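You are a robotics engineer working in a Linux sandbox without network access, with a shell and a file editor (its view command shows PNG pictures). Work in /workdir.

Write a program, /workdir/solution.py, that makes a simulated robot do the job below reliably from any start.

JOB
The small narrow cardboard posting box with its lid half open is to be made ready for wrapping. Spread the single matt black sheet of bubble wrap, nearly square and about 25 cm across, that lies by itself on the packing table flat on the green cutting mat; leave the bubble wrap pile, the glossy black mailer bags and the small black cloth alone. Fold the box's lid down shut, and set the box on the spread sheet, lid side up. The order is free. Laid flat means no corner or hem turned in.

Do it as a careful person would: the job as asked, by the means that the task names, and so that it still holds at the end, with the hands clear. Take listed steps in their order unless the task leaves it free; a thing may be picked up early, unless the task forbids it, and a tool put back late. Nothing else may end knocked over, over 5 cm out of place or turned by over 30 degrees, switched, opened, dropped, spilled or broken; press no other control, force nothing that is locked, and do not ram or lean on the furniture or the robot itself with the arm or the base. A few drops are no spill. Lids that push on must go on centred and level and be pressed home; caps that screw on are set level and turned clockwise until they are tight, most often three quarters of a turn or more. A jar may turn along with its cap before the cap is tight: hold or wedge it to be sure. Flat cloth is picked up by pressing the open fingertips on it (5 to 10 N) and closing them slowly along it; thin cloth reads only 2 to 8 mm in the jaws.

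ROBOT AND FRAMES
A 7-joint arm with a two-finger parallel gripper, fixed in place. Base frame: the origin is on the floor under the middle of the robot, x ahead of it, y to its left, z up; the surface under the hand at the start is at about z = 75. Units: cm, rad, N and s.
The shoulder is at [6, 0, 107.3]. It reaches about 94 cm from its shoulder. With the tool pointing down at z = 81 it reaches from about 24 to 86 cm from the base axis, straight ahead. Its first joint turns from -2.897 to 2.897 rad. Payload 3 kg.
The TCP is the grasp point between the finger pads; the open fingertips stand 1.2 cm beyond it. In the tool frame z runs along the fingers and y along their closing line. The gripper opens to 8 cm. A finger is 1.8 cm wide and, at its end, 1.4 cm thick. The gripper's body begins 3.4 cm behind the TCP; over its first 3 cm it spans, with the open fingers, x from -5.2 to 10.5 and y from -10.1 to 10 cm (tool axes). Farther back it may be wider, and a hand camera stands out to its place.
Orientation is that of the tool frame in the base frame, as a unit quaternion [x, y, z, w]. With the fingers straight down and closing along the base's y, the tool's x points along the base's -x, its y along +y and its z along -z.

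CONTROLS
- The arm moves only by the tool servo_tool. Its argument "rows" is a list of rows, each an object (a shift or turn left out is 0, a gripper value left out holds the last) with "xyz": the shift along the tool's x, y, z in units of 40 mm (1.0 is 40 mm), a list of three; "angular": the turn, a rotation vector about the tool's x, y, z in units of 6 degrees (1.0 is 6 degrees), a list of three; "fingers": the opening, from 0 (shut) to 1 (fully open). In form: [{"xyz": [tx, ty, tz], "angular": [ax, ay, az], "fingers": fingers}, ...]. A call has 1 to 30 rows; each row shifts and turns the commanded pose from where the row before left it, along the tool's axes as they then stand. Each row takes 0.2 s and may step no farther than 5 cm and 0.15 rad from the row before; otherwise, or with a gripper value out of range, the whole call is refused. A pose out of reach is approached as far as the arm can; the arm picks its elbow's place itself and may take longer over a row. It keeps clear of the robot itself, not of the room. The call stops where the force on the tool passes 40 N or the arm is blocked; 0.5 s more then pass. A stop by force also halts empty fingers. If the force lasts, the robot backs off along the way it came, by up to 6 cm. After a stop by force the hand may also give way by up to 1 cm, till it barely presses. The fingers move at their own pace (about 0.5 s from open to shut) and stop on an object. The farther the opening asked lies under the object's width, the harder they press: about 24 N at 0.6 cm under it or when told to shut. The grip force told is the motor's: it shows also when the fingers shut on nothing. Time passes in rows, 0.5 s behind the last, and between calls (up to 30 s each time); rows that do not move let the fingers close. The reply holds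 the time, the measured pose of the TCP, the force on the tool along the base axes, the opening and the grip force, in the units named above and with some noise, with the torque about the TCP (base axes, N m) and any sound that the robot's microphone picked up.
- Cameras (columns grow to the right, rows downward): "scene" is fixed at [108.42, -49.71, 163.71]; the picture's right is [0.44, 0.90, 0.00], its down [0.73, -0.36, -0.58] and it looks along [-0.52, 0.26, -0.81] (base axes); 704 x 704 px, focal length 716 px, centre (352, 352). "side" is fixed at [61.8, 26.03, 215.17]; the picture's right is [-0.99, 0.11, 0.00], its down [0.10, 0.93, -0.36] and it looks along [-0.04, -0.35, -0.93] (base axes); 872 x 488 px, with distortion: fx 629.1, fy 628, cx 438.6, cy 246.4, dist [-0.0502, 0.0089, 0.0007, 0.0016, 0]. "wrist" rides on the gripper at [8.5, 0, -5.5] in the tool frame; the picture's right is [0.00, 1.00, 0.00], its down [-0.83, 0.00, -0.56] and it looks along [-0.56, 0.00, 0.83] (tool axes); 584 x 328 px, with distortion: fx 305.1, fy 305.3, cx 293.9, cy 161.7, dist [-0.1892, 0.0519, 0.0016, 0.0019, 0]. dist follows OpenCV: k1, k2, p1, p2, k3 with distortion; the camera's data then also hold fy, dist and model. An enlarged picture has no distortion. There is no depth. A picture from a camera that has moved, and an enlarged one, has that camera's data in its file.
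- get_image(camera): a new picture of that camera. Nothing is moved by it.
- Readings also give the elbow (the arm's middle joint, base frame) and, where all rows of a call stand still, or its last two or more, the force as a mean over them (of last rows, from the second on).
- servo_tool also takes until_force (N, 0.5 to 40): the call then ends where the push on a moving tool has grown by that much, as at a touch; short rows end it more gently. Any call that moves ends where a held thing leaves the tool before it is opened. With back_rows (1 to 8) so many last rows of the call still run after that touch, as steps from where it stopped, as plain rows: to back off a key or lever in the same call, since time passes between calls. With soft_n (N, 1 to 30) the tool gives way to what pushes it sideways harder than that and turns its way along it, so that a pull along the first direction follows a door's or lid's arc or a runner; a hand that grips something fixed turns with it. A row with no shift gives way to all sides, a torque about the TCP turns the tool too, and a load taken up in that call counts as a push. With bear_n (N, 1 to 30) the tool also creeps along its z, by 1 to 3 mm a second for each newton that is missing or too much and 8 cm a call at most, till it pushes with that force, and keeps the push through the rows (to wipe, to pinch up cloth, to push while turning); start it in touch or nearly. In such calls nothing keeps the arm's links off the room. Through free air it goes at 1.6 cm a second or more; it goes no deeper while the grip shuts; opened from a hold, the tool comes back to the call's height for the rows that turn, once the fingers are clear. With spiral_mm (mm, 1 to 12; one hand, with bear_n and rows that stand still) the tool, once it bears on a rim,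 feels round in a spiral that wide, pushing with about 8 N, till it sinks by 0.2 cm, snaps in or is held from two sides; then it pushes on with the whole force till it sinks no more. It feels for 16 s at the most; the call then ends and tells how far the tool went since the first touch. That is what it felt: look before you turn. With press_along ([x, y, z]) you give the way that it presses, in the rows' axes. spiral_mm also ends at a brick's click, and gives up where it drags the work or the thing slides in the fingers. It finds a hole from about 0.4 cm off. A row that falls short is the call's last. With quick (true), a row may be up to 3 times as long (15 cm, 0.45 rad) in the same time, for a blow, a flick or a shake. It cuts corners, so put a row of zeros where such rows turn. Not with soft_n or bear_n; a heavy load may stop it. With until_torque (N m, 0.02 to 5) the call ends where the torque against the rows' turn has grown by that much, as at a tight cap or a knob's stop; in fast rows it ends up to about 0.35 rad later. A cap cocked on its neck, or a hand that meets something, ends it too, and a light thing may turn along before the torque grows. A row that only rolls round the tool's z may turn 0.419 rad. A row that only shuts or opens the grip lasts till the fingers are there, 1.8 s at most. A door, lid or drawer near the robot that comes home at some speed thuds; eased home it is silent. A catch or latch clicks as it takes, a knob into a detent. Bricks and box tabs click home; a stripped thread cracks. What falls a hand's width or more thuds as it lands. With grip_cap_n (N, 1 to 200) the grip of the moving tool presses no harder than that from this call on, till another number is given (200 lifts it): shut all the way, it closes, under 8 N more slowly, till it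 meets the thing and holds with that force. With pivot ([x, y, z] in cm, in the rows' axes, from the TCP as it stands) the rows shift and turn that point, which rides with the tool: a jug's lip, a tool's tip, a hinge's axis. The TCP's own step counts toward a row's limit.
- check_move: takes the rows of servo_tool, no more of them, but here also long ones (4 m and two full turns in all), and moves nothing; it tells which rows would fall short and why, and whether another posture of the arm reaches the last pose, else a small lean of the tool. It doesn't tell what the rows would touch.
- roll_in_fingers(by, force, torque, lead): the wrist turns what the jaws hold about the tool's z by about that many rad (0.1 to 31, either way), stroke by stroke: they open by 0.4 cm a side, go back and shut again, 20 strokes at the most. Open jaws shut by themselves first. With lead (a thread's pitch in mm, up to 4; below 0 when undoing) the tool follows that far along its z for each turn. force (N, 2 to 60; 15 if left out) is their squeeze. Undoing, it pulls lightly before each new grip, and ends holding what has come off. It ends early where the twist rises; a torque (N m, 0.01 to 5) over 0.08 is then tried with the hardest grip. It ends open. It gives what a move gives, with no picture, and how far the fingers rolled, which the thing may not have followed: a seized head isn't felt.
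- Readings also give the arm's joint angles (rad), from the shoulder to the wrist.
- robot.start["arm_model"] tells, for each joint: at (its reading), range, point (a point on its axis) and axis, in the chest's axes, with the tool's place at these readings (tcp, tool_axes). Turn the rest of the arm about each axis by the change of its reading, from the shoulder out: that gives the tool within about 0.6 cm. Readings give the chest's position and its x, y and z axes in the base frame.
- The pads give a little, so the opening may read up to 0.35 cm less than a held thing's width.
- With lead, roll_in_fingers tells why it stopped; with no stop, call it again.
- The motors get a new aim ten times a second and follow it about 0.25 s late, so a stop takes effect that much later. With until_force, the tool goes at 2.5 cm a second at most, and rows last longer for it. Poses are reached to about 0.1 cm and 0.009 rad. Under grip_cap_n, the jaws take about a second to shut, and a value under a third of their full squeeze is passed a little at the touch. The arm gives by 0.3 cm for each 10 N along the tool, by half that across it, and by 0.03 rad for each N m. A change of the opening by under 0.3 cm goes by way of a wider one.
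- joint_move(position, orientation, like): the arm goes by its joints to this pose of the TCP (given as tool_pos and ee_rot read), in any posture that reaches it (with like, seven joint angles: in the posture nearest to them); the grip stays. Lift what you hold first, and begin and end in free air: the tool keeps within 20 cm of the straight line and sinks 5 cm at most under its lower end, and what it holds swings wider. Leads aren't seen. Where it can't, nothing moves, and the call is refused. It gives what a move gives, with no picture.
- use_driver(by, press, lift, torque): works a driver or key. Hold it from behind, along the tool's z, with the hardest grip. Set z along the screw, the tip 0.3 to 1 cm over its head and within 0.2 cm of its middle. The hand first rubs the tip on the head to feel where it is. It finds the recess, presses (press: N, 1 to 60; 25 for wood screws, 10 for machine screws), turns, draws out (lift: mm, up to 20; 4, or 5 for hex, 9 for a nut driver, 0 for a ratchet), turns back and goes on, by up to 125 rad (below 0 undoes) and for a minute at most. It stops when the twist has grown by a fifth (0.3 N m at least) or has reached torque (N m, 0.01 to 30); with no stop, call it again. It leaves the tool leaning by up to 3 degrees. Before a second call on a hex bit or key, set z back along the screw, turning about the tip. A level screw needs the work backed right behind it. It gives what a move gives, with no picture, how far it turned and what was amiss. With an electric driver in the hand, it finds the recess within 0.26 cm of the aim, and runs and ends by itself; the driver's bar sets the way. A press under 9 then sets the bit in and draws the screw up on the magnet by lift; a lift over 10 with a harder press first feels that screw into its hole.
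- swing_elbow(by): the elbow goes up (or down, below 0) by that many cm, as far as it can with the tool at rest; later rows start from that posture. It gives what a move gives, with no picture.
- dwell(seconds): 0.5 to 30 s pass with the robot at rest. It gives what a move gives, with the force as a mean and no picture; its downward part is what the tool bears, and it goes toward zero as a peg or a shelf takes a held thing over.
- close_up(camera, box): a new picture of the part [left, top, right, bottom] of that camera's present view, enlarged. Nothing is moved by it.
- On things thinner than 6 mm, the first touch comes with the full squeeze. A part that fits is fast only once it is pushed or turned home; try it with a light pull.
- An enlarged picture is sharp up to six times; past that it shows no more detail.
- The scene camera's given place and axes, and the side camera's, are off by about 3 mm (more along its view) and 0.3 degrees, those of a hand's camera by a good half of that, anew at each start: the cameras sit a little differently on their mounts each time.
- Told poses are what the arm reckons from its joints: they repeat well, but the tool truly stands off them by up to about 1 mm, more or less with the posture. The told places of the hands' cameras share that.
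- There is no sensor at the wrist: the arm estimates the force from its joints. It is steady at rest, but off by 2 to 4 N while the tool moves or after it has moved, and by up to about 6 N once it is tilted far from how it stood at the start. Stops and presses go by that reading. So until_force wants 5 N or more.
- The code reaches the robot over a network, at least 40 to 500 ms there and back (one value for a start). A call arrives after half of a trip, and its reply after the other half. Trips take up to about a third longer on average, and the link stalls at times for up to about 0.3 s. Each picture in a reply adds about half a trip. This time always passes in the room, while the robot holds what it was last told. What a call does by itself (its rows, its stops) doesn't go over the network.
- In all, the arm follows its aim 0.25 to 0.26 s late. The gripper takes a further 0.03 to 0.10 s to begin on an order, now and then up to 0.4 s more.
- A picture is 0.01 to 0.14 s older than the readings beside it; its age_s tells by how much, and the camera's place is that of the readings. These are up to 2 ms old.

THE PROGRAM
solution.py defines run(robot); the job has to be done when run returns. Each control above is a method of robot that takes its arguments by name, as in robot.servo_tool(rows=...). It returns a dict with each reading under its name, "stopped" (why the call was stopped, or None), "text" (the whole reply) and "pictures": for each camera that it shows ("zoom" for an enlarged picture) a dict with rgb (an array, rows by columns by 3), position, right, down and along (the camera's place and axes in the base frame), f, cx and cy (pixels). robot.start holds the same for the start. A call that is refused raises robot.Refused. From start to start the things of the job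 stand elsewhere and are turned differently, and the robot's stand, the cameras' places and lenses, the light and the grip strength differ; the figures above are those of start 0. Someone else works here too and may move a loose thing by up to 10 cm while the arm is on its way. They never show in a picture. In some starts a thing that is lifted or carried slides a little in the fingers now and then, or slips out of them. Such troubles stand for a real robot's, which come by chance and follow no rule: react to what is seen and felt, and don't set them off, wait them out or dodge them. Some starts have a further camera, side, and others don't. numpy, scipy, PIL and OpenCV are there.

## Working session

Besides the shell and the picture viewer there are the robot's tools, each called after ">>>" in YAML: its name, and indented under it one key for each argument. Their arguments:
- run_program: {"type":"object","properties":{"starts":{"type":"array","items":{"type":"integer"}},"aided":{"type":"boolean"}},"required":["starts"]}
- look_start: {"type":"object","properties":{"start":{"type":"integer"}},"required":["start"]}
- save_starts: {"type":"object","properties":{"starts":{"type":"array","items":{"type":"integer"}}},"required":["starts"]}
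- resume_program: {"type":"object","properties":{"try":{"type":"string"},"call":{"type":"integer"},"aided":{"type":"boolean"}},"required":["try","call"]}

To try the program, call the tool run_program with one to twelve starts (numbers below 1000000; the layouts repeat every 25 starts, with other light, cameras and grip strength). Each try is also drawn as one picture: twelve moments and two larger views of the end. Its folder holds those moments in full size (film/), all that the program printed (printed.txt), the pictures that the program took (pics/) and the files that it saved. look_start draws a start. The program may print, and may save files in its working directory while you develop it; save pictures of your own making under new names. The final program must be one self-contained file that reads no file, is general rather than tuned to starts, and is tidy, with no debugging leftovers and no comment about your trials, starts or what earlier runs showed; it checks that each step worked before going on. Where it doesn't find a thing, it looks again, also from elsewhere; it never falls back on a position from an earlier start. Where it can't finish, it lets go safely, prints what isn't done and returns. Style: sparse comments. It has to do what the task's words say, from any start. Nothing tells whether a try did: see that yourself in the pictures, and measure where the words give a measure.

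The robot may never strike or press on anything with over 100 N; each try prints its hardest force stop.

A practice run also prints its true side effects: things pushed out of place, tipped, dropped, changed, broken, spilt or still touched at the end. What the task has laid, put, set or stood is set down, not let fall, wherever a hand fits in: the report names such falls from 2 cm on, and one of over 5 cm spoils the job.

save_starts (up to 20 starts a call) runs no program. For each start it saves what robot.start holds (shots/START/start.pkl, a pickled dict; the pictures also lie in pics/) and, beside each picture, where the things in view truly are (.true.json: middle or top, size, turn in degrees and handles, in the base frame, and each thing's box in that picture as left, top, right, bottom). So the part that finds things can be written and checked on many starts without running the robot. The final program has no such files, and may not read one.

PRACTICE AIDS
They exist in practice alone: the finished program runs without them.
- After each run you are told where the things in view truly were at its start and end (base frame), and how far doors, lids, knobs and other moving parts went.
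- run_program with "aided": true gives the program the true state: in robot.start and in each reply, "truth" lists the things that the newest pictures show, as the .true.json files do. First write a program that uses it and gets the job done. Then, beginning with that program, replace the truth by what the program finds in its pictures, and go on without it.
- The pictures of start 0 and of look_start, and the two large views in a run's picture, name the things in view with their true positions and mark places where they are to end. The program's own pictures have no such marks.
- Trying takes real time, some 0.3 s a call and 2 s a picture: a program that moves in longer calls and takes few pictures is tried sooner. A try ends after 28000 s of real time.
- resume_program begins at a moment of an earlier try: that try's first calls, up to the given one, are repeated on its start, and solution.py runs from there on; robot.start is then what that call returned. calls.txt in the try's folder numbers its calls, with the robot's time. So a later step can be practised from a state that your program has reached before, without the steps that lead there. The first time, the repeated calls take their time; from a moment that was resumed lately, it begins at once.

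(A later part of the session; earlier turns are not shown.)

>>> run_program:
  starts: [58,60,61,62,63,64,65,66]

```text
start 58: the program ran to its end; ended at 192 s after 112 calls; force stops 0; side effects: none; picture: runs/024_start58/film.png
truly, at the start (base frame, cm): bubble wrap sheet middle [41.0, 11.0, 75.2], its own corners [[53.7, 22.0, 75.2], [28.7, 22.5, 75.2], [28.3, 0.0, 75.2], [53.3, -0.5, 75.2]], 100% lying open; cutting mat top [77.0, -22.0, 75.2], turned -180.0 degrees; posting box lid middle [69.7, 3.8, 80.7], turned to 45.6 degrees (shut 90.0, open 0.0); posting box middle [69.6, 2.9, 75.1], turned -97.0 degrees; lid ear middle [61.7, 3.7, 79.4], turned to 90.0 degrees (shut 0.0, open 90.0); corner tab middle [61.6, 5.2, 76.9], turned to 90.0 degrees (shut 0.0, open 90.0); box near end wall middle [61.2, 3.9, 76.6], turned to 90.0 degrees (shut 0.0, open 90.0); corner tab middle [61.3, 2.4, 76.9], turned to 90.0 degrees (shut 0.0, open 90.0); tuck flap middle [69.3, 0.9, 81.7], turned to 90.0 degrees (shut 0.0, open 105.0); box back wall middle [69.9, 5.8, 76.9], turned to 90.0 degrees (shut 0.0, open 90.0); box front wall middle [69.2, 0.0, 76.8], turned to 90.0 degrees (shut 0.0, open 90.0); lid ear middle [77.4, 1.9, 79.4], turned to 90.0 degrees (shut 0.0, open 90.0); corner tab middle [77.8, 3.3, 76.9], turned to 90.0 degrees (shut 0.0, open 90.0); corner tab middle [77.5, 0.6, 76.9], turned to 90.0 degrees (shut 0.0, open 90.0); box far end wall middle [77.9, 1.9, 76.6], turned to 90.0 degrees (shut 0.0, open 90.0); clear plastic bag middle [48.5, -21.3, 75.8], its own corners [[50.9, -10.3, 75.9], [42.0, -12.3, 76.2], [46.2, -32.7, 75.3], [55.2, -30.9, 75.9]], 100% lying open
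truly, at the end (base frame, cm): bubble wrap sheet middle [75.9, -22.3, 75.4], its own corners [[88.2, -10.8, 75.4], [63.2, -11.2, 75.4], [63.6, -33.7, 75.4], [88.6, -33.3, 75.4]], 100% lying open; cutting mat top [77.0, -22.0, 75.2], turned -180.0 degrees; posting box lid middle [75.9, -22.3, 79.3], turned to 90.0 degrees (shut 90.0, open 0.0); posting box middle [75.8, -22.3, 75.7], turned 180.0 degrees; tuck flap middle [73.4, -22.3, 78.0], turned to 105.0 degrees (shut 0.0, open 105.0); box front wall middle [72.8, -22.3, 77.4], turned to 90.0 degrees (shut 0.0, open 90.0); box back wall middle [78.7, -22.3, 77.6], turned to 90.0 degrees (shut 0.0, open 90.0); lid ear middle [76.1, -14.3, 77.7], turned to 90.0 degrees (shut 0.0, open 90.0); box near end wall middle [75.8, -13.9, 77.2], turned to 90.0 degrees (shut 0.0, open 90.0); box far end wall middle [75.8, -30.7, 77.2], turned to 90.0 degrees (shut 0.0, open 90.0); cutting mat middle [73.5, -25.9, 75.1], turned -180.0 degrees; grey rectangular glasses middle [73.1, -36.8, 76.8], turned -180.0 degrees; right temple arm middle [73.7, -37.3, 76.3], turned to 87.6 degrees (shut 88.0, open 0.0); left temple arm middle [72.7, -37.3, 75.7], turned to 85.0 degrees (shut 85.0, open 0.0); third stock box flap middle [80.4, -47.1, 83.6], turned to 2.0 degrees (shut 90.0, open 0.0); right stock box flap middle [64.1, -46.7, 84.1], turned to -3.0 degrees (shut 90.0, open 0.0)
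truly, parts that move: posting box lid turns from 90 (shut) to 0 (open) degrees: 45.6 at the start, 45.6 to 90 on the way, 90 at the end; lid ear turns from 0 (shut) to 90 (open) degrees: 90 at the start, 90 to 90 on the way, 90 at the end; corner tab turns from 0 (shut) to 90 (open) degrees: 90 at the start, 90 to 90 on the way, 90 at the end; box near end wall turns from 0 (shut) to 90 (open) degrees: 90 at the start, 90 to 90 on the way, 90 at the end; corner tab turns from 0 (shut) to 90 (open) degrees: 90 at the start, 90 to 90 on the way, 90 at the end; tuck flap turns from 0 (shut) to 105 (open) degrees: 90 at the start, 90 to 105 on the way, 105 at the end; box back wall turns from 0 (shut) to 90 (open) degrees: 90 at the start, 73.8 to 90 on the way, 90 at the end; box front wall turns from 0 (shut) to 90 (open) degrees: 90 at the start, 90 to 90 on the way, 90 at the end

start 60: the program ran to its end; ended at 181 s after 96 calls; force stops 0; side effects: none; picture: runs/024_start60/film.png
truly, at the start (base frame, cm): bubble wrap sheet middle [41.0, 11.0, 75.2], its own corners [[53.7, 22.0, 75.2], [28.7, 22.5, 75.2], [28.3, 0.0, 75.2], [53.3, -0.5, 75.2]], 100% lying open; cutting mat top [77.0, -22.0, 75.2], turned 180.0 degrees; posting box lid middle [72.9, 4.7, 80.7], turned to 45.6 degrees (shut 90.0, open 0.0); posting box middle [72.6, 3.8, 75.1], turned -112.0 degrees; lid ear middle [65.2, 6.7, 79.4], turned to 90.0 degrees (shut 0.0, open 90.0); corner tab middle [65.5, 8.2, 76.9], turned to 90.0 degrees (shut 0.0, open 90.0); corner tab middle [64.5, 5.6, 76.9], turned to 90.0 degrees (shut 0.0, open 90.0); box near end wall middle [64.8, 7.0, 76.6], turned to 90.0 degrees (shut 0.0, open 90.0); tuck flap middle [71.8, 2.0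, 81.7], turned to 90.0 degrees (shut 0.0, open 105.0); box back wall middle [73.7, 6.6, 76.9], turned to 90.0 degrees (shut 0.0, open 90.0); box front wall middle [71.5, 1.1, 76.8], turned to 90.0 degrees (shut 0.0, open 90.0); lid ear middle [79.9, 0.8, 79.4], turned to 90.0 degrees (shut 0.0, open 90.0); corner tab middle [80.7, 2.1, 76.9], turned to 90.0 degrees (shut 0.0, open 90.0); corner tab middle [79.6, -0.5, 76.9], turned to 90.0 degrees (shut 0.0, open 90.0); box far end wall middle [80.4, 0.7, 76.6], turned to 90.0 degrees (shut 0.0, open 90.0); clear plastic bag middle [48.5, -21.3, 75.8], its own corners [[50.9, -10.4, 75.9], [42.0, -12.3, 76.2], [46.2, -32.8, 75.3], [55.2, -30.9, 75.9]], 100% lying open
truly, at the end (base frame, cm): bubble wrap sheet middle [76.0, -21.9, 75.4], its own corners [[88.4, -10.5, 75.4], [63.4, -10.8, 75.4], [63.9, -33.0, 75.4], [88.6, -33.0, 75.4]], 100% lying open; cutting mat top [77.0, -22.0, 75.2], turned 180.0 degrees; posting box lid middle [75.9, -22.5, 79.3], turned to 90.0 degrees (shut 90.0, open 0.0); posting box middle [75.9, -22.5, 75.7], turned -179.0 degrees; tuck flap middle [73.5, -22.5, 78.0], turned to 104.9 degrees (shut 0.0, open 105.0); box front wall middle [72.9, -22.5, 77.4], turned to 90.0 degrees (shut 0.0, open 90.0); box back wall middle [78.8, -22.5, 77.6], turned to 90.0 degrees (shut 0.0, open 90.0); box far end wall middle [76.0, -30.9, 77.2], turned to 90.0 degrees (shut 0.0, open 90.0); cutting mat middle [73.5, -25.9, 75.1], turned 180.0 degrees; grey rectangular glasses middle [73.1, -36.8, 76.8], turned -180.0 degrees; right temple arm middle [73.7, -37.3, 76.3], turned to 87.7 degrees (shut 88.0, open 0.0); left temple arm middle [72.7, -37.3, 75.7], turned to 85.0 degrees (shut 85.0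, open 0.0); third stock box flap middle [80.3, -47.1, 83.6], turned to 2.0 degrees (shut 90.0, open 0.0); right stock box flap middle [64.0, -46.7, 84.1], turned to -3.0 degrees (shut 90.0, open 0.0); narrow black sunglasses middle [73.1, -41.0, 76.8], turned -180.0 degrees; second stock box flap middle [82.5, -48.0, 83.4], turned to 0.0 degrees (shut 90.0, open 0.0)
truly, parts that move: posting box lid turns from 90 (shut) to 0 (open) degrees: 45.6 at the start, 45.6 to 90 on the way, 90 at the end; lid ear turns from 0 (shut) to 90 (open) degrees: 90 at the start, 90 to 90 on the way, 90 at the end; corner tab turns from 0 (shut) to 90 (open) degrees: 90 at the start, 90 to 90 on the way, 90 at the end; corner tab turns from 0 (shut) to 90 (open) degrees: 90 at the start, 90 to 90 on the way, 90 at the end; box near end wall turns from 0 (shut) to 90 (open) degrees: 90 at the start, 90 to 90 on the way, 90 at the end; tuck flap turns from 0 (shut) to 105 (open) degrees: 90 at the start, 90 to 105 on the way, 104.9 at the end; box back wall turns from 0 (shut) to 90 (open) degrees: 90 at the start, 74.6 to 90 on the way, 90 at the end; box front wall turns from 0 (shut) to 90 (open) degrees: 90 at the start, 90 to 90 on the way, 90 at the end

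start 61: the program ran to its end; ended at 177 s after 96 calls; force stops 0; side effects: none; picture: runs/024_start61/film.png
truly, at the start (base frame, cm): bubble wrap sheet middle [41.0, 11.0, 75.2], its own corners [[53.7, 22.0, 75.2], [28.7, 22.5, 75.2], [28.3, 0.0, 75.2], [53.3, -0.5, 75.2]], 100% lying open; cutting mat top [77.0, -22.0, 75.2], turned 180.0 degrees; posting box lid middle [68.7, 1.3, 80.7], turned to 45.6 degrees (shut 90.0, open 0.0); posting box middle [68.2, 0.6, 75.1], turned -124.0 degrees; bubble wrap pile middle [26.2, -50.7, 75.1], turned 180.0 degrees; black mailer bag middle [29.7, -21.0, 77.0], its own corners [[39.4, -6.9, 77.0], [25.2, -4.4, 77.1], [19.8, -35.9, 77.0], [34.0, -38.4, 77.1]], 100% lying open; black mailer bag middle [29.7, -20.6, 76.7], its own corners [[38.8, -6.0, 76.7], [24.4, -4.3, 76.7], [20.6, -36.0, 76.7], [34.9, -37.8, 76.8]], 100% lying open; black mailer pile middle [35.5, -21.0, 75.8], turned 173.0 degrees; clear plastic bag middle [48.2, -25.1, 76.1], its own corners [[47.5, -14.0, 76.1], [39.5, -18.2, 76.5], [49.1, -36.7, 76.1], [57.2, -32.5, 76.2]], 100% lying open; clear plastic bag middle [48.5, -21.3, 75.8], its own corners [[50.9, -10.4, 75.9], [42.0, -12.3, 76.2], [46.2, -32.8, 75.3], [55.2, -30.9, 75.9]], 100% lying open; clear plastic bag middle [48.7, -21.6, 75.5], its own corners [[49.2, -10.4, 75.4], [40.8, -13.8, 76.4], [48.2, -33.2, 75.3], [56.7, -30.0, 75.9]], 100% lying open; brown rectangular glasses middle [55.8, -36.8, 76.8], turned -180.0 degrees; pink square glasses middle [55.8, -41.6, 76.8], turned -180.0 degrees; left temple arm middle [55.4, -37.3, 75.7], turned to 85.0 degrees (shut 85.0, open 0.0); right temple arm middle [56.4, -37.3, 76.3], turned to 87.7 degrees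 (shut 88.0, open 0.0); left temple arm middle [55.4, -42.4, 75.6], turned to 85.0 degrees (shut 85.0, open 0.0)
truly, at the end (base frame, cm): bubble wrap sheet middle [76.1, -22.0, 75.4], its own corners [[88.6, -10.7, 75.4], [63.6, -10.8, 75.4], [63.6, -33.3, 75.4], [88.6, -33.2, 75.4]], 100% lying open; cutting mat top [77.0, -22.0, 75.2], turned 180.0 degrees; posting box lid middle [76.3, -22.1, 79.3], turned to 90.0 degrees (shut 90.0, open 0.0); posting box middle [76.1, -22.1, 75.7], turned -180.0 degrees; tuck flap middle [73.8, -22.1, 78.0], turned to 104.9 degrees (shut 0.0, open 105.0); box front wall middle [73.2, -22.1, 77.4], turned to 90.0 degrees (shut 0.0, open 90.0); box back wall middle [79.1, -22.1, 77.5], turned to 90.0 degrees (shut 0.0, open 90.0); cutting mat middle [73.5, -25.9, 75.1], turned 180.0 degrees; grey rectangular glasses middle [73.1, -36.8, 76.8], turned -180.0 degrees; right temple arm middle [73.7, -37.3, 76.3], turned to 87.7 degrees (shut 88.0, open 0.0); left temple arm middle [72.7, -37.3, 75.7], turned to 85.0 degrees (shut 85.0, open 0.0); third stock box flap middle [80.3, -47.1, 83.6], turned to 2.0 degrees (shut 90.0, open 0.0); right stock box flap middle [64.0, -46.7, 84.1], turned to -3.0 degrees (shut 90.0, open 0.0); narrow black sunglasses middle [73.1, -41.0, 76.8], turned -180.0 degrees; second stock box flap middle [82.5, -48.0, 83.4], turned to 0.0 degrees (shut 90.0, open 0.0); right temple arm middle [73.7, -41.5, 76.3], turned to 87.7 degrees (shut 88.0, open 0.0)
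truly, parts that move: posting box lid turns from 90 (shut) to 0 (open) degrees: 45.6 at the start, 45.6 to 90 on the way, 90 at the end; left temple arm turns from 85 (shut) to 0 (open) degrees: 85 at the start, 85 to 85 on the way, 85 at the end; right temple arm turns from 88 (shut) to 0 (open) degrees: 87.7 at the start, 87.7 to 87.7 on the way, 87.7 at the end; left temple arm turns from 85 (shut) to 0 (open) degrees: 85 at the start, 85 to 85 on the way, 85 at the end; lid ear turns from 0 (shut) to 90 (open) degrees: 90 at the start, 90 to 90 on the way, 90 at the end; corner tab turns from 0 (shut) to 90 (open) degrees: 90 at the start, 90 to 90 on the way, 90 at the end; box near end wall turns from 0 (shut) to 90 (open) degrees: 90 at the start, 90 to 90 on the way, 90 at the end; tuck flap turns from 0 (shut) to 105 (open) degrees: 90 at the start, 90 to 105 on the way, 104.9 at the end

start 62: the program ran to its end; ended at 206 s after 96 calls; force stops 0; side effects: none; picture: runs/024_start62/film.png
truly, at the start (base frame, cm): bubble wrap sheet middle [41.0, 11.0, 75.2], its own corners [[53.7, 22.0, 75.2], [28.7, 22.5, 75.2], [28.3, 0.0, 75.2], [53.3, -0.5, 75.2]], 100% lying open; cutting mat top [77.0, -22.0, 75.2], turned -180.0 degrees; posting box lid middle [75.9, -3.2, 80.7], turned to 45.6 degrees (shut 90.0, open 0.0); posting box middle [75.7, -4.1, 75.1], turned -100.0 degrees; clear plastic bag middle [48.5, -21.3, 75.8], its own corners [[50.9, -10.3, 75.9], [42.0, -12.3, 76.2], [46.2, -32.7, 75.3], [55.2, -30.9, 75.9]], 100% lying open; clear plastic bag middle [48.7, -21.5, 75.5], its own corners [[49.2, -10.4, 75.4], [40.8, -13.8, 76.4], [48.2, -33.2, 75.3], [56.8, -30.0, 75.9]], 100% lying open; black mailer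 bag middle [29.7, -21.0, 77.0], its own corners [[39.4, -6.8, 77.0], [25.2, -4.4, 77.1], [19.8, -35.9, 77.0], [34.1, -38.4, 77.1]], 100% lying open; black mailer bag middle [29.7, -20.6, 76.7], its own corners [[38.8, -6.0, 76.7], [24.4, -4.3, 76.7], [20.6, -36.0, 76.7], [35.0, -37.8, 76.8]], 100% lying open; clear plastic bag middle [48.2, -25.0, 76.1], its own corners [[47.5, -13.9, 76.1], [39.5, -18.2, 76.5], [49.1, -36.7, 76.1], [57.2, -32.5, 76.2]], 100% lying open; black mailer pile middle [35.5, -21.0, 75.8], turned 173.0 degrees; clear plastic bag middle [51.3, -21.1, 75.3], its own corners [[54.8, -10.5, 75.5], [45.7, -11.4, 75.1], [47.8, -32.3, 75.1], [57.0, -31.4, 75.5]], 100% lying open; lid ear middle [67.9, -2.8, 79.4], turned to 90.0 degrees (shut 0.0, open 90.0); corner tab middle [67.5, -4.1, 76.9], turned to 90.0 degrees (shut 0.0, open 90.0); box near end wall middle [67.5, -2.7, 76.6], turned to 90.0 degrees (shut 0.0, open 90.0); corner tab middle [67.9, -1.3, 76.9], turned to 90.0 degrees (shut 0.0, open 90.0); tuck flap middle [75.4, -6.0, 81.7], turned to 90.0 degrees (shut 0.0, open 105.0)
truly, at the end (base frame, cm): bubble wrap sheet middle [75.9, -21.8, 75.4], its own corners [[88.3, -10.5, 75.4], [63.3, -10.6, 75.4], [63.4, -33.1, 75.4], [88.4, -33.0, 75.4]], 100% lying open; cutting mat top [77.0, -22.0, 75.2], turned 180.0 degrees; posting box lid middle [75.9, -21.9, 79.3], turned to 90.0 degrees (shut 90.0, open 0.0); posting box middle [75.8, -21.9, 75.7], turned -180.0 degrees; tuck flap middle [73.4, -21.9, 78.0], turned to 105.0 degrees (shut 0.0, open 105.0); box front wall middle [72.8, -21.9, 77.4], turned to 90.0 degrees (shut 0.0, open 90.0); box back wall middle [78.7, -21.8, 77.6], turned to 90.0 degrees (shut 0.0, open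 90.0); lid ear middle [76.0, -13.9, 77.6], turned to 90.0 degrees (shut 0.0, open 90.0); corner tab middle [74.3, -13.7, 77.5], turned to 90.0 degrees (shut 0.0, open 90.0); corner tab middle [77.1, -13.7, 77.5], turned to 90.0 degrees (shut 0.0, open 90.0); box near end wall middle [75.7, -13.5, 77.2], turned to 90.0 degrees (shut 0.0, open 90.0); cutting mat middle [73.5, -25.9, 75.1], turned 180.0 degrees; grey rectangular glasses middle [73.1, -36.8, 76.8], turned -180.0 degrees; right temple arm middle [73.7, -37.3, 76.3], turned to 87.7 degrees (shut 88.0, open 0.0); left temple arm middle [72.7, -37.3, 75.7], turned to 85.0 degrees (shut 85.0, open 0.0); right stock box flap middle [64.1, -46.7, 84.1], turned to -3.0 degrees (shut 90.0, open 0.0)
truly, parts that move: posting box lid turns from 90 (shut) to 0 (open) degrees: 45.6 at the start, 45.6 to 90 on the way, 90 at the end; lid ear turns from 0 (shut) to 90 (open) degrees: 90 at the start, 90 to 90 on the way, 90 at the end; corner tab turns from 0 (shut) to 90 (open) degrees: 90 at the start, 90 to 90 on the way, 90 at the end; box near end wall turns from 0 (shut) to 90 (open) degrees: 90 at the start, 90 to 90 on the way, 90 at the end; corner tab turns from 0 (shut) to 90 (open) degrees: 90 at the start, 90 to 90 on the way, 90 at the end; tuck flap turns from 0 (shut) to 105 (open) degrees: 90 at the start, 90 to 105 on the way, 105 at the end; box front wall turns from 0 (shut) to 90 (open) degrees: 90 at the start, 90 to 90 on the way, 90 at the end; box back wall turns from 0 (shut) to 90 (open) degrees: 90 at the start, 81.8 to 90 on the way, 90 at the end

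start 63: the program ran to its end; ended at 215 s after 119 calls; force stops 0; side effects: none; picture: runs/024_start63/film.png
truly, at the start (base frame, cm): bubble wrap sheet middle [41.0, 16.0, 75.2], its own corners [[53.7, 27.0, 75.2], [28.7, 27.5, 75.2], [28.3, 5.0, 75.2], [53.3, 4.5, 75.2]], 100% lying open; cutting mat top [77.0, -17.0, 75.2], turned 180.0 degrees; posting box lid middle [67.9, 3.2, 80.7], turned to 45.6 degrees (shut 90.0, open 0.0); posting box middle [67.0, 3.0, 75.1], turned -171.0 degrees; lid ear middle [65.6, 10.9, 79.4], turned to 90.0 degrees (shut 0.0, open 90.0); corner tab middle [64.3, 10.9, 76.9], turned to 90.0 degrees (shut 0.0, open 90.0); box near end wall middle [65.7, 11.3, 76.6], turned to 90.0 degrees (shut 0.0, open 90.0); tuck flap middle [65.1, 2.7, 81.7], turned to 90.0 degrees (shut 0.0, open 105.0); corner tab middle [67.1, 11.3, 76.9], turned to 90.0 degrees (shut 0.0, open 90.0)
truly, at the end (base frame, cm): bubble wrap sheet middle [75.5, -16.4, 75.4], its own corners [[88.1, -5.4, 75.4], [63.1, -5.1, 75.4], [63.0, -27.5, 75.4], [87.9, -27.8, 75.4]], 100% lying open; cutting mat top [77.0, -17.0, 75.2], turned -180.0 degrees; posting box lid middle [75.3, -17.1, 79.4], turned to 90.0 degrees (shut 90.0, open 0.0); posting box middle [75.2, -17.2, 75.8], turned -179.0 degrees; tuck flap middle [72.9, -17.2, 78.1], turned to 105.0 degrees (shut 0.0, open 105.0); box front wall middle [72.3, -17.2, 77.5], turned to 90.0 degrees (shut 0.0, open 90.0); box back wall middle [78.2, -17.1, 77.6], turned to 90.0 degrees (shut 0.0, open 90.0); box far end wall middle [75.3, -25.5, 77.3], turned to 90.0 degrees (shut 0.0, open 90.0); box near end wall middle [75.1, -8.7, 77.2], turned to 90.0 degrees (shut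 0.0, open 90.0); cutting mat middle [73.5, -20.9, 75.1], turned -180.0 degrees; grey rectangular glasses middle [73.1, -31.8, 76.8], turned -180.0 degrees; right temple arm middle [73.7, -32.3, 76.3], turned to 87.6 degrees (shut 88.0, open 0.0); left temple arm middle [72.7, -32.3, 75.7], turned to 85.0 degrees (shut 85.0, open 0.0); right stock box flap middle [64.0, -41.7, 84.1], turned to -3.0 degrees (shut 90.0, open 0.0); third stock box flap middle [80.3, -42.1, 83.6], turned to 2.0 degrees (shut 90.0, open 0.0); narrow black sunglasses middle [73.1, -36.0, 76.8], turned -180.0 degrees
truly, parts that move: posting box lid turns from 90 (shut) to 0 (open) degrees: 45.6 at the start, 45.6 to 90 on the way, 90 at the end; lid ear turns from 0 (shut) to 90 (open) degrees: 90 at the start, 90 to 90 on the way, 90 at the end; corner tab turns from 0 (shut) to 90 (open) degrees: 90 at the start, 90 to 90 on the way, 90 at the end; box near end wall turns from 0 (shut) to 90 (open) degrees: 90 at the start, 90 to 90 on the way, 90 at the end; tuck flap turns from 0 (shut) to 105 (open) degrees: 90 at the start, 90 to 105 on the way, 105 at the end; corner tab turns from 0 (shut) to 90 (open) degrees: 90 at the start, 90 to 90 on the way, 90 at the end; box front wall turns from 0 (shut) to 90 (open) degrees: 90 at the start, 0 to 90 on the way, 90 at the end; corner tab turns from 0 (shut) to 90 (open) degrees: 90 at the start, 0 to 90 on the way, 0 at the end

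start 64: the program ran to its end; ended at 193 s after 96 calls; force stops 0; side effects: none; picture: runs/024_start64/film.png
truly, at the start (base frame, cm): bubble wrap sheet middle [41.0, 11.0, 75.2], its own corners [[53.7, 22.0, 75.2], [28.7, 22.5, 75.2], [28.3, 0.0, 75.2], [53.3, -0.5, 75.2]], 100% lying open; cutting mat top [77.0, -22.0, 75.2], turned -180.0 degrees; posting box lid middle [68.3, -0.1, 80.7], turned to 45.6 degrees (shut 90.0, open 0.0); posting box middle [67.5, -0.7, 75.1], turned -142.0 degrees; black mailer bag middle [29.7, -21.0, 77.0], its own corners [[39.4, -6.8, 77.0], [25.2, -4.4, 77.1], [19.8, -35.9, 77.0], [34.1, -38.4, 77.1]], 100% lying open; bubble wrap pile middle [26.2, -50.7, 75.1], turned 180.0 degrees; black mailer bag middle [29.7, -20.6, 76.7], its own corners [[38.8, -6.0, 76.7], [24.4, -4.3, 76.7], [20.6, -36.0, 76.7], [35.0, -37.8, 76.8]], 100% lying open; black mailer pile middle [35.5, -21.0, 75.8], turned 173.0 degrees; clear plastic bag middle [48.2, -25.0, 76.1], its own corners [[47.5, -13.9, 76.1], [39.5, -18.2, 76.5], [49.1, -36.7, 76.1], [57.2, -32.5, 76.2]], 100% lying open; brown rectangular glasses middle [55.8, -36.8, 76.8], turned -180.0 degrees; clear plastic bag middle [48.5, -21.3, 75.8], its own corners [[50.9, -10.3, 75.9], [42.0, -12.3, 76.2], [46.2, -32.7, 75.3], [55.2, -30.9, 75.9]], 100% lying open; pink square glasses middle [55.8, -41.5, 76.8], turned -180.0 degrees; clear plastic bag middle [48.7, -21.5, 75.5], its own corners [[49.2, -10.4, 75.4], [40.8, -13.8, 76.4], [48.2, -33.2, 75.3], [56.8, -30.0, 75.9]], 100% lying open; left temple arm middle [55.4, -37.3, 75.7], turned to 85.0 degrees (shut 85.0, open 0.0); right temple arm middle [56.4, -37.3, 76.3], turned to 87.7 degrees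 (shut 88.0, open 0.0); smoky oval glasses middle [55.7, -46.4, 76.7], turned -180.0 degrees
truly, at the end (base frame, cm): bubble wrap sheet middle [75.9, -21.6, 75.4], its own corners [[88.2, -10.2, 75.4], [63.2, -10.6, 75.4], [63.6, -33.1, 75.4], [88.6, -32.7, 75.4]], 100% lying open; cutting mat top [77.0, -22.0, 75.2], turned 180.0 degrees; posting box lid middle [76.0, -22.1, 79.3], turned to 90.0 degrees (shut 90.0, open 0.0); posting box middle [75.9, -22.1, 75.7], turned -180.0 degrees; tuck flap middle [73.6, -22.1, 78.0], turned to 104.7 degrees (shut 0.0, open 105.0); box front wall middle [73.0, -22.1, 77.4], turned to 90.0 degrees (shut 0.0, open 90.0); box back wall middle [78.9, -22.1, 77.5], turned to 90.0 degrees (shut 0.0, open 90.0); corner tab middle [74.5, -13.9, 77.5], turned to 90.0 degrees (shut 0.0, open 90.0); corner tab middle [77.3, -13.9, 77.5], turned to 90.0 degrees (shut 0.0, open 90.0); box near end wall middle [75.9, -13.7, 77.3], turned to 90.0 degrees (shut 0.0, open 90.0); cutting mat middle [73.5, -25.9, 75.1], turned 180.0 degrees; grey rectangular glasses middle [73.1, -36.8, 76.8], turned -180.0 degrees; right temple arm middle [73.7, -37.3, 76.3], turned to 87.7 degrees (shut 88.0, open 0.0); left temple arm middle [72.7, -37.3, 75.7], turned to 85.0 degrees (shut 85.0, open 0.0); right stock box flap middle [64.1, -46.7, 84.1], turned to -3.0 degrees (shut 90.0, open 0.0); third stock box flap middle [80.4, -47.1, 83.6], turned to 2.0 degrees (shut 90.0, open 0.0)
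truly, parts that move: posting box lid turns from 90 (shut) to 0 (open) degrees: 45.6 at the start, 45.6 to 90 on the way, 90 at the end; left temple arm turns from 85 (shut) to 0 (open) degrees: 85 at the start, 85 to 85 on the way, 85 at the end; right temple arm turns from 88 (shut) to 0 (open) degrees: 87.7 at the start, 87.7 to 87.7 on the way, 87.7 at the end; lid ear turns from 0 (shut) to 90 (open) degrees: 90 at the start, 90 to 90 on the way, 90 at the end; tuck flap turns from 0 (shut) to 105 (open) degrees: 90 at the start, 90 to 105 on the way, 104.7 at the end; corner tab turns from 0 (shut) to 90 (open) degrees: 90 at the start, 90 to 90 on the way, 90 at the end; box near end wall turns from 0 (shut) to 90 (open) degrees: 90 at the start, 90 to 90 on the way, 90 at the end; corner tab turns from 0 (shut) to 90 (open) degrees: 90 at the start, 90 to 90 on the way, 90 at the end

start 65: the program ran to its end; ended at 221 s after 119 calls; force stops 0; side effects: none; picture: runs/024_start65/film.png
truly, at the start (base frame, cm): bubble wrap sheet middle [41.0, 6.0, 75.2], its own corners [[53.7, 17.0, 75.2], [28.7, 17.5, 75.2], [28.3, -5.0, 75.2], [53.3, -5.5, 75.2]], 100% lying open; cutting mat top [77.0, -27.0, 75.2], turned -180.0 degrees; posting box lid middle [66.4, -8.0, 80.7], turned to 45.6 degrees (shut 90.0, open 0.0); posting box middle [66.1, -8.9, 75.1], turned -107.0 degrees; lid ear middle [58.5, -6.6, 79.4], turned to 90.0 degrees (shut 0.0, open 90.0); tuck flap middle [65.5, -10.8, 81.7], turned to 90.0 degrees (shut 0.0, open 105.0); corner tab middle [57.9, -7.8, 76.9], turned to 90.0 degrees (shut 0.0, open 90.0); box near end wall middle [58.1, -6.4, 76.6], turned to 90.0 degrees (shut 0.0, open 90.0); corner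 tab middle [58.7, -5.1, 76.9], turned to 90.0 degrees (shut 0.0, open 90.0); clear plastic bag middle [48.5, -26.3, 75.8], its own corners [[50.9, -15.3, 75.9], [42.0, -17.3, 76.2], [46.2, -37.7, 75.3], [55.2, -35.9, 75.9]], 100% lying open; clear plastic bag middle [48.7, -26.5, 75.5], its own corners [[49.2, -15.4, 75.4], [40.8, -18.8, 76.4], [48.2, -38.2, 75.3], [56.8, -35.0, 75.9]], 100% lying open; clear plastic bag middle [51.3, -26.1, 75.3], its own corners [[54.8, -15.5, 75.5], [45.7, -16.4, 75.1], [47.8, -37.3, 75.1], [57.0, -36.4, 75.5]], 100% lying open; box front wall middle [65.2, -11.7, 76.8], turned to 90.0 degrees (shut 0.0, open 90.0); clear plastic bag middle [48.2, -30.0, 76.1], its own corners [[47.5, -18.9, 76.1], [39.5, -23.2, 76.5], [49.1, -41.7, 76.1], [57.2, -37.5, 76.2]], 100% lying open; box back wall middle [67.0, -6.1, 76.9], turned to 90.0 degrees (shut 0.0, open 90.0); black mailer pile middle [35.5, -26.0, 75.8], turned 173.0 degrees
truly, at the end (base frame, cm): bubble wrap sheet middle [75.6, -27.9, 75.5], its own corners [[88.4, -17.0, 75.5], [63.4, -16.3, 75.4], [62.9, -38.8, 75.4], [87.8, -39.4, 75.4]], 100% lying open; cutting mat top [77.0, -27.0, 75.2], turned 180.0 degrees; posting box lid middle [76.0, -26.8, 79.4], turned to 90.0 degrees (shut 90.0, open 0.0); posting box middle [75.9, -26.9, 75.8], turned 180.0 degrees; tuck flap middle [73.5, -26.8, 78.0], turned to 104.9 degrees (shut 0.0, open 105.0); box front wall middle [72.9, -26.8, 77.4], turned to 90.0 degrees (shut 0.0, open 90.0); box back wall middle [78.8, -26.9, 77.7], turned to 90.0 degrees (shut 0.0, open 90.0); box near end wall middle [75.9, -18.4, 77.3], turned to 90.0 degrees (shut 0.0, open 90.0); cutting mat middle [73.5, -30.9, 75.1], turned 180.0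 degrees; grey rectangular glasses middle [73.1, -41.8, 76.8], turned -180.0 degrees; right temple arm middle [73.7, -42.3, 76.3], turned to 87.6 degrees (shut 88.0, open 0.0); left temple arm middle [72.7, -42.3, 75.7], turned to 85.0 degrees (shut 85.0, open 0.0); right stock box flap middle [64.1, -51.7, 84.1], turned to -3.0 degrees (shut 90.0, open 0.0); narrow black sunglasses middle [73.1, -46.0, 76.8], turned -180.0 degrees; third stock box flap middle [80.4, -52.1, 83.6], turned to 2.0 degrees (shut 90.0, open 0.0); right temple arm middle [73.7, -46.5, 76.2], turned to 87.6 degrees (shut 88.0, open 0.0)
truly, parts that move: posting box lid turns from 90 (shut) to 0 (open) degrees: 45.6 at the start, 45.6 to 90 on the way, 90 at the end; lid ear turns from 0 (shut) to 90 (open) degrees: 90 at the start, 90 to 90 on the way, 90 at the end; tuck flap turns from 0 (shut) to 105 (open) degrees: 90 at the start, 90 to 105 on the way, 104.9 at the end; corner tab turns from 0 (shut) to 90 (open) degrees: 90 at the start, 90 to 90 on the way, 90 at the end; box near end wall turns from 0 (shut) to 90 (open) degrees: 90 at the start, 90 to 90 on the way, 90 at the end; corner tab turns from 0 (shut) to 90 (open) degrees: 90 at the start, 90 to 90 on the way, 90 at the end; box front wall turns from 0 (shut) to 90 (open) degrees: 90 at the start, 90 to 90 on the way, 90 at the end; box back wall turns from 0 (shut) to 90 (open) degrees: 90 at the start, 81.8 to 90 on the way, 90 at the end

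start 66: the program ran to its end; ended at 169 s after 89 calls; force stops 0; side effects: none; picture: runs/024_start66/film.png
truly, at the start (base frame, cm): bubble wrap sheet middle [41.0, 6.0, 75.2], its own corners [[53.7, 17.0, 75.2], [28.7, 17.5, 75.2], [28.3, -5.0, 75.2], [53.3, -5.5, 75.2]], 100% lying open; cutting mat top [77.0, -27.0, 75.2], turned 180.0 degrees; posting box lid middle [63.8, -2.8, 80.7], turned to 45.6 degrees (shut 90.0, open 0.0); lid ear middle [56.2, -5.3, 79.4], turned to 90.0 degrees (shut 0.0, open 90.0); corner tab middle [55.7, -3.9, 76.9], turned to 90.0 degrees (shut 0.0, open 90.0); box back wall middle [63.4, -0.8, 76.9], turned to 90.0 degrees (shut 0.0, open 90.0); box near end wall middle [55.7, -5.3, 76.6], turned to 90.0 degrees (shut 0.0, open 90.0); tuck flap middle [64.3, -5.6, 81.7], turned to 90.0 degrees (shut 0.0, open 105.0); corner tab middle [56.2, -6.6, 76.9], turned to 90.0 degrees (shut 0.0, open 90.0); box front wall middle [64.5, -6.6, 76.8], turned to 90.0 degrees (shut 0.0, open 90.0)
truly, at the end (base frame, cm): bubble wrap sheet middle [75.9, -27.3, 75.4], its own corners [[88.2, -15.9, 75.4], [63.2, -16.3, 75.4], [63.6, -38.8, 75.4], [88.6, -38.3, 75.4]], 100% lying open; cutting mat top [77.0, -27.0, 75.2], turned 180.0 degrees; posting box lid middle [75.7, -27.5, 79.3], turned to 90.0 degrees (shut 90.0, open 0.0); posting box middle [75.6, -27.5, 75.7], turned -180.0 degrees; tuck flap middle [73.2, -27.5, 78.0], turned to 104.8 degrees (shut 0.0, open 105.0); box front wall middle [72.6, -27.5, 77.4], turned to 90.0 degrees (shut 0.0, open 90.0); box back wall middle [78.5, -27.4, 77.6], turned to 90.0 degrees (shut 0.0, open 90.0); corner tab middle [74.1, -19.3, 77.5], turned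 to 90.0 degrees (shut 0.0, open 90.0); corner tab middle [76.9, -19.3, 77.5], turned to 90.0 degrees (shut 0.0, open 90.0); box near end wall middle [75.5, -19.1, 77.2], turned to 90.0 degrees (shut 0.0, open 90.0); cutting mat middle [73.5, -30.9, 75.1], turned 180.0 degrees; grey rectangular glasses middle [73.1, -41.8, 76.8], turned -180.0 degrees; right temple arm middle [73.7, -42.3, 76.3], turned to 87.7 degrees (shut 88.0, open 0.0); left temple arm middle [72.7, -42.3, 75.7], turned to 85.0 degrees (shut 85.0, open 0.0); right stock box flap middle [64.0, -51.7, 84.1], turned to -3.0 degrees (shut 90.0, open 0.0); narrow black sunglasses middle [73.1, -46.0, 76.8], turned -180.0 degrees
truly, parts that move: posting box lid turns from 90 (shut) to 0 (open) degrees: 45.6 at the start, 45.6 to 90 on the way, 90 at the end; lid ear turns from 0 (shut) to 90 (open) degrees: 90 at the start, 90 to 90 on the way, 90 at the end; corner tab turns from 0 (shut) to 90 (open) degrees: 90 at the start, 90 to 90 on the way, 90 at the end; box back wall turns from 0 (shut) to 90 (open) degrees: 90 at the start, 72.6 to 90 on the way, 90 at the end; box near end wall turns from 0 (shut) to 90 (open) degrees: 90 at the start, 90 to 90 on the way, 90 at the end; tuck flap turns from 0 (shut) to 105 (open) degrees: 90 at the start, 90 to 105 on the way, 104.8 at the end; corner tab turns from 0 (shut) to 90 (open) degrees: 90 at the start, 90 to 90 on the way, 90 at the end; box front wall turns from 0 (shut) to 90 (open) degrees: 90 at the start, 90 to 90 on the way, 90 at the end
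```

```bash
cd /workdir; for s in 58 63 65; do echo == $s; cat runs/024_start$s/printed.txt; grep '>>' runs/024_start$s/trace.txt | grep -v 'track\|target' | cut -c1-140; grep -h 'left the tool\|thud' runs/024_start$s/trace.txt | cut -c1-100; done; echo; cat runs/024_start*/trace.txt | grep track | sed 's/[][]/ /g' | awk '{d=sqrt($3*$3+$4*$4); if (d>0.45 || $6<0.62 || $5>3 || $5<-3) print}'
```

```text
== 58
   >> box [69.53  3.06] [-96.5  46.9  89.3] [0.92, 0.93, 0.75]
   >> press True 5.06
   >> box [69.51  2.31] [ 83.1   3.2 106. ] [0.91, 0.92, 0.86]
   >> sheet [41.   10.92] -0.8 [25.18 22.39] [1. 1. 1. 1.]
   >> pinch [41.01 10.9  76.67] 0.45 [0. 0.]
   >> carried [ 75.84 -21.96  92.97] 0.45
   >> sheet [ 75.35 -22.  ] 2.7 [24.47 22.53] [1. 1. 1. 1.]
   >> sheet [ 75.86 -22.07] 0.2 [24.52 22.27] [1.   0.92 1.   1.  ]
   >> box [69.55  2.36] [ 83.1   2.8 102. ] [0.89, 0.92, 0.86]
   >> set down [71.31 -4.57 80.1 ] 4.14
   >> box [69.78 -2.72] [-133.     4.2  106. ] [0.88, 0.88, 0.82]
   >> set down [ 75.85 -22.09  77.56] 6.1
   >> box [ 75.89 -22.1 ] [-180.1   11.6   99.1] [0.87, 0.76, 0.83]
   >> box [ 75.86 -22.1 ] [1.00e-01 6.30e+00 1.06e+02] [0.76, 0.77, 0.84]
   >> press True 5.12
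   >> box [ 75.88 -22.08] [-0.   5.1 94.2] [0.8, 0.78, 0.87]
   >> sheet [ 75.83 -22.28] 1.0 [24.81 22.47] [1.   0.99 1.   1.  ]
22 move press_lid 33.8 [69.49, 2.57, 80.57] [-0.5, 1.4, 1.0] 0.0 None ['heard: thud']
69 move carry_box 127.9 [71.31, -4.57, 80.1] [0.2, 2.1, -0.3] 4.14 stopped in row 13: the held thing
103 move press_lid 181.3 [76.02, -22.13, 80.67] [0.2, 1.1, 1.3] 0.0 stopped in row 4: the force on t
== 63
   >> box [66.76  3.19] [-170.3   41.6   94.8] [0.94, 0.91, 0.83]
   >> press True 5.06
   >> box [65.66  3.06] [ 9.9  0.  95.7] [0.94, 0.89, 0.86]
   >> sheet [40.56 15.77] -0.8 [24.84 22.32] [1. 1. 1. 1.]
   >> box [65.62  3.06] [  9.8   0.  106. ] [0.94, 0.89, 0.9]
   >> park Patch(centre=array([79., 13.]), yaw=np.float64(-1.1780972450961724), size=array([16.9,  6.2])) 0.7936337562823743
   >> set down [79.1  12.9  77.01] 6.09
   >> box [78.97 12.92] [ 22.1   0.  106. ] [0.95, 0.93, 0.88]
   >> sheet [40.59 15.77] -1.0 [24.83 22.34] [1. 1. 1. 1.]
   >> pinch [40.63 15.86 76.64] 0.63 [0. 0.]
   >> carried [ 75.07 -16.81  92.99] 0.6
   >> sheet [ 73.37 -16.83] 13.2 [23.66 22.35] [1. 1. 1. 1.]
   >> sheet [ 75.06 -16.99] 1.1 [23.61 22.09] [1. 1. 1. 1.]
   >> box [78.95 12.91] [ 22.2   0.  106. ] [0.95, 0.93, 0.91]
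   >> set down [ 75.2  -16.98  76.96] 6.09
   >> box [ 75.07 -17.04] [  1.2   0.  106. ] [0.89, 0.83, 0.9]
   >> box [ 75.05 -17.07] [  1.2   0.  106. ] [0.92, 0.82, 0.87]
   >> press True 5.05
   >> box [ 75.09 -16.99] [ 1.2  0.  95.1] [0.9, 0.83, 0.9]
   >> sheet [ 75.07 -16.67] -0.1 [24.37 21.76] [1. 1. 1. 1.]
24 move press_lid 37.5 [65.89, 3.09, 80.06] [0.4, 0.7, 0.9] 0.0 stopped in row 6: the force on the t
93 move carry_box 177.9 [75.2, -16.98, 76.96] [-0.4, 1.0, 0.1] 6.09 None ['heard: thud']
== 65
   >> box [66.37 -8.92] [-107.6   45.8   89. ] [0.93, 0.92, 0.83]
   >> press True 5.04
   >> box [66.14 -9.73] [ 72.1   4.6 106. ] [0.93, 0.92, 0.88]
   >> sheet [41.34  5.88] -1.4 [25.02 22.56] [1. 1. 1. 1.]
   >> pinch [41.41  5.81 76.66] 0.61 [0. 0.]
   >> carried [ 76.   -27.19  92.84] 0.6
   >> sheet [ 74.41 -26.72] 7.4 [24.38 22.72] [1.   0.44 1.   0.99]
   >> box [66.16 -9.76] [ 71.9   4.5 101.6] [0.9, 0.89, 0.89]
   >> park Patch(centre=array([74.5,  1.5]), yaw=np.float64(-0.2617993877991494), size=array([16.9,  6.2])) 0.7967855744721057
   >> set down [74.45  1.54 76.96] 6.08
   >> box [74.49  1.6 ] [ 75.1   4.6 103.8] [0.94, 0.94, 0.92]
   >> sheet [ 74.49 -26.73] 6.6 [24.2  22.65] [1. 1. 1. 1.]
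   >> sheet [ 76.05 -27.15] -0.2 [24.17 22.46] [1. 1. 1. 1.]
   >> box [74.48  1.61] [ 75.2   5.1 106. ] [0.94, 0.95, 0.9]
   >> set down [ 76.04 -27.16  77.06] 6.08
   >> box [ 76.08 -27.05] [ -0.4   7.2 106. ] [0.91, 0.8, 0.87]
   >> box [ 76.1  -27.05] [ -0.4   7.5 106. ] [0.91, 0.83, 0.9]
   >> press True 5.07
   >> box [ 75.99 -27.02] [ -0.4   6.5 106. ] [0.83, 0.84, 0.91]
   >> sheet [ 75.98 -28.07] -1.9 [25.01 22.65] [1. 1. 1. 1.]
24 move press_lid 41.4 [66.14, -9.42, 80.04] [0.1, 1.4, -0.1] 0.0 stopped in row 5: the force on the
110 move press_lid 208.8 [76.27, -26.97, 80.62] [-1.2, 1.7, 0.2] 0.0 stopped in row 3: the force on 

   >> track  -0.09 -0.45  -0.3 0.7
   >> track  -0.11 -0.58  0.2 0.86
   >> track  -0.79 -0.05  0.4 0.86
   >> track  -0.49 -0.21  0.4 0.7
   >> track  -0.24 -0.45  -0.3 0.88
```

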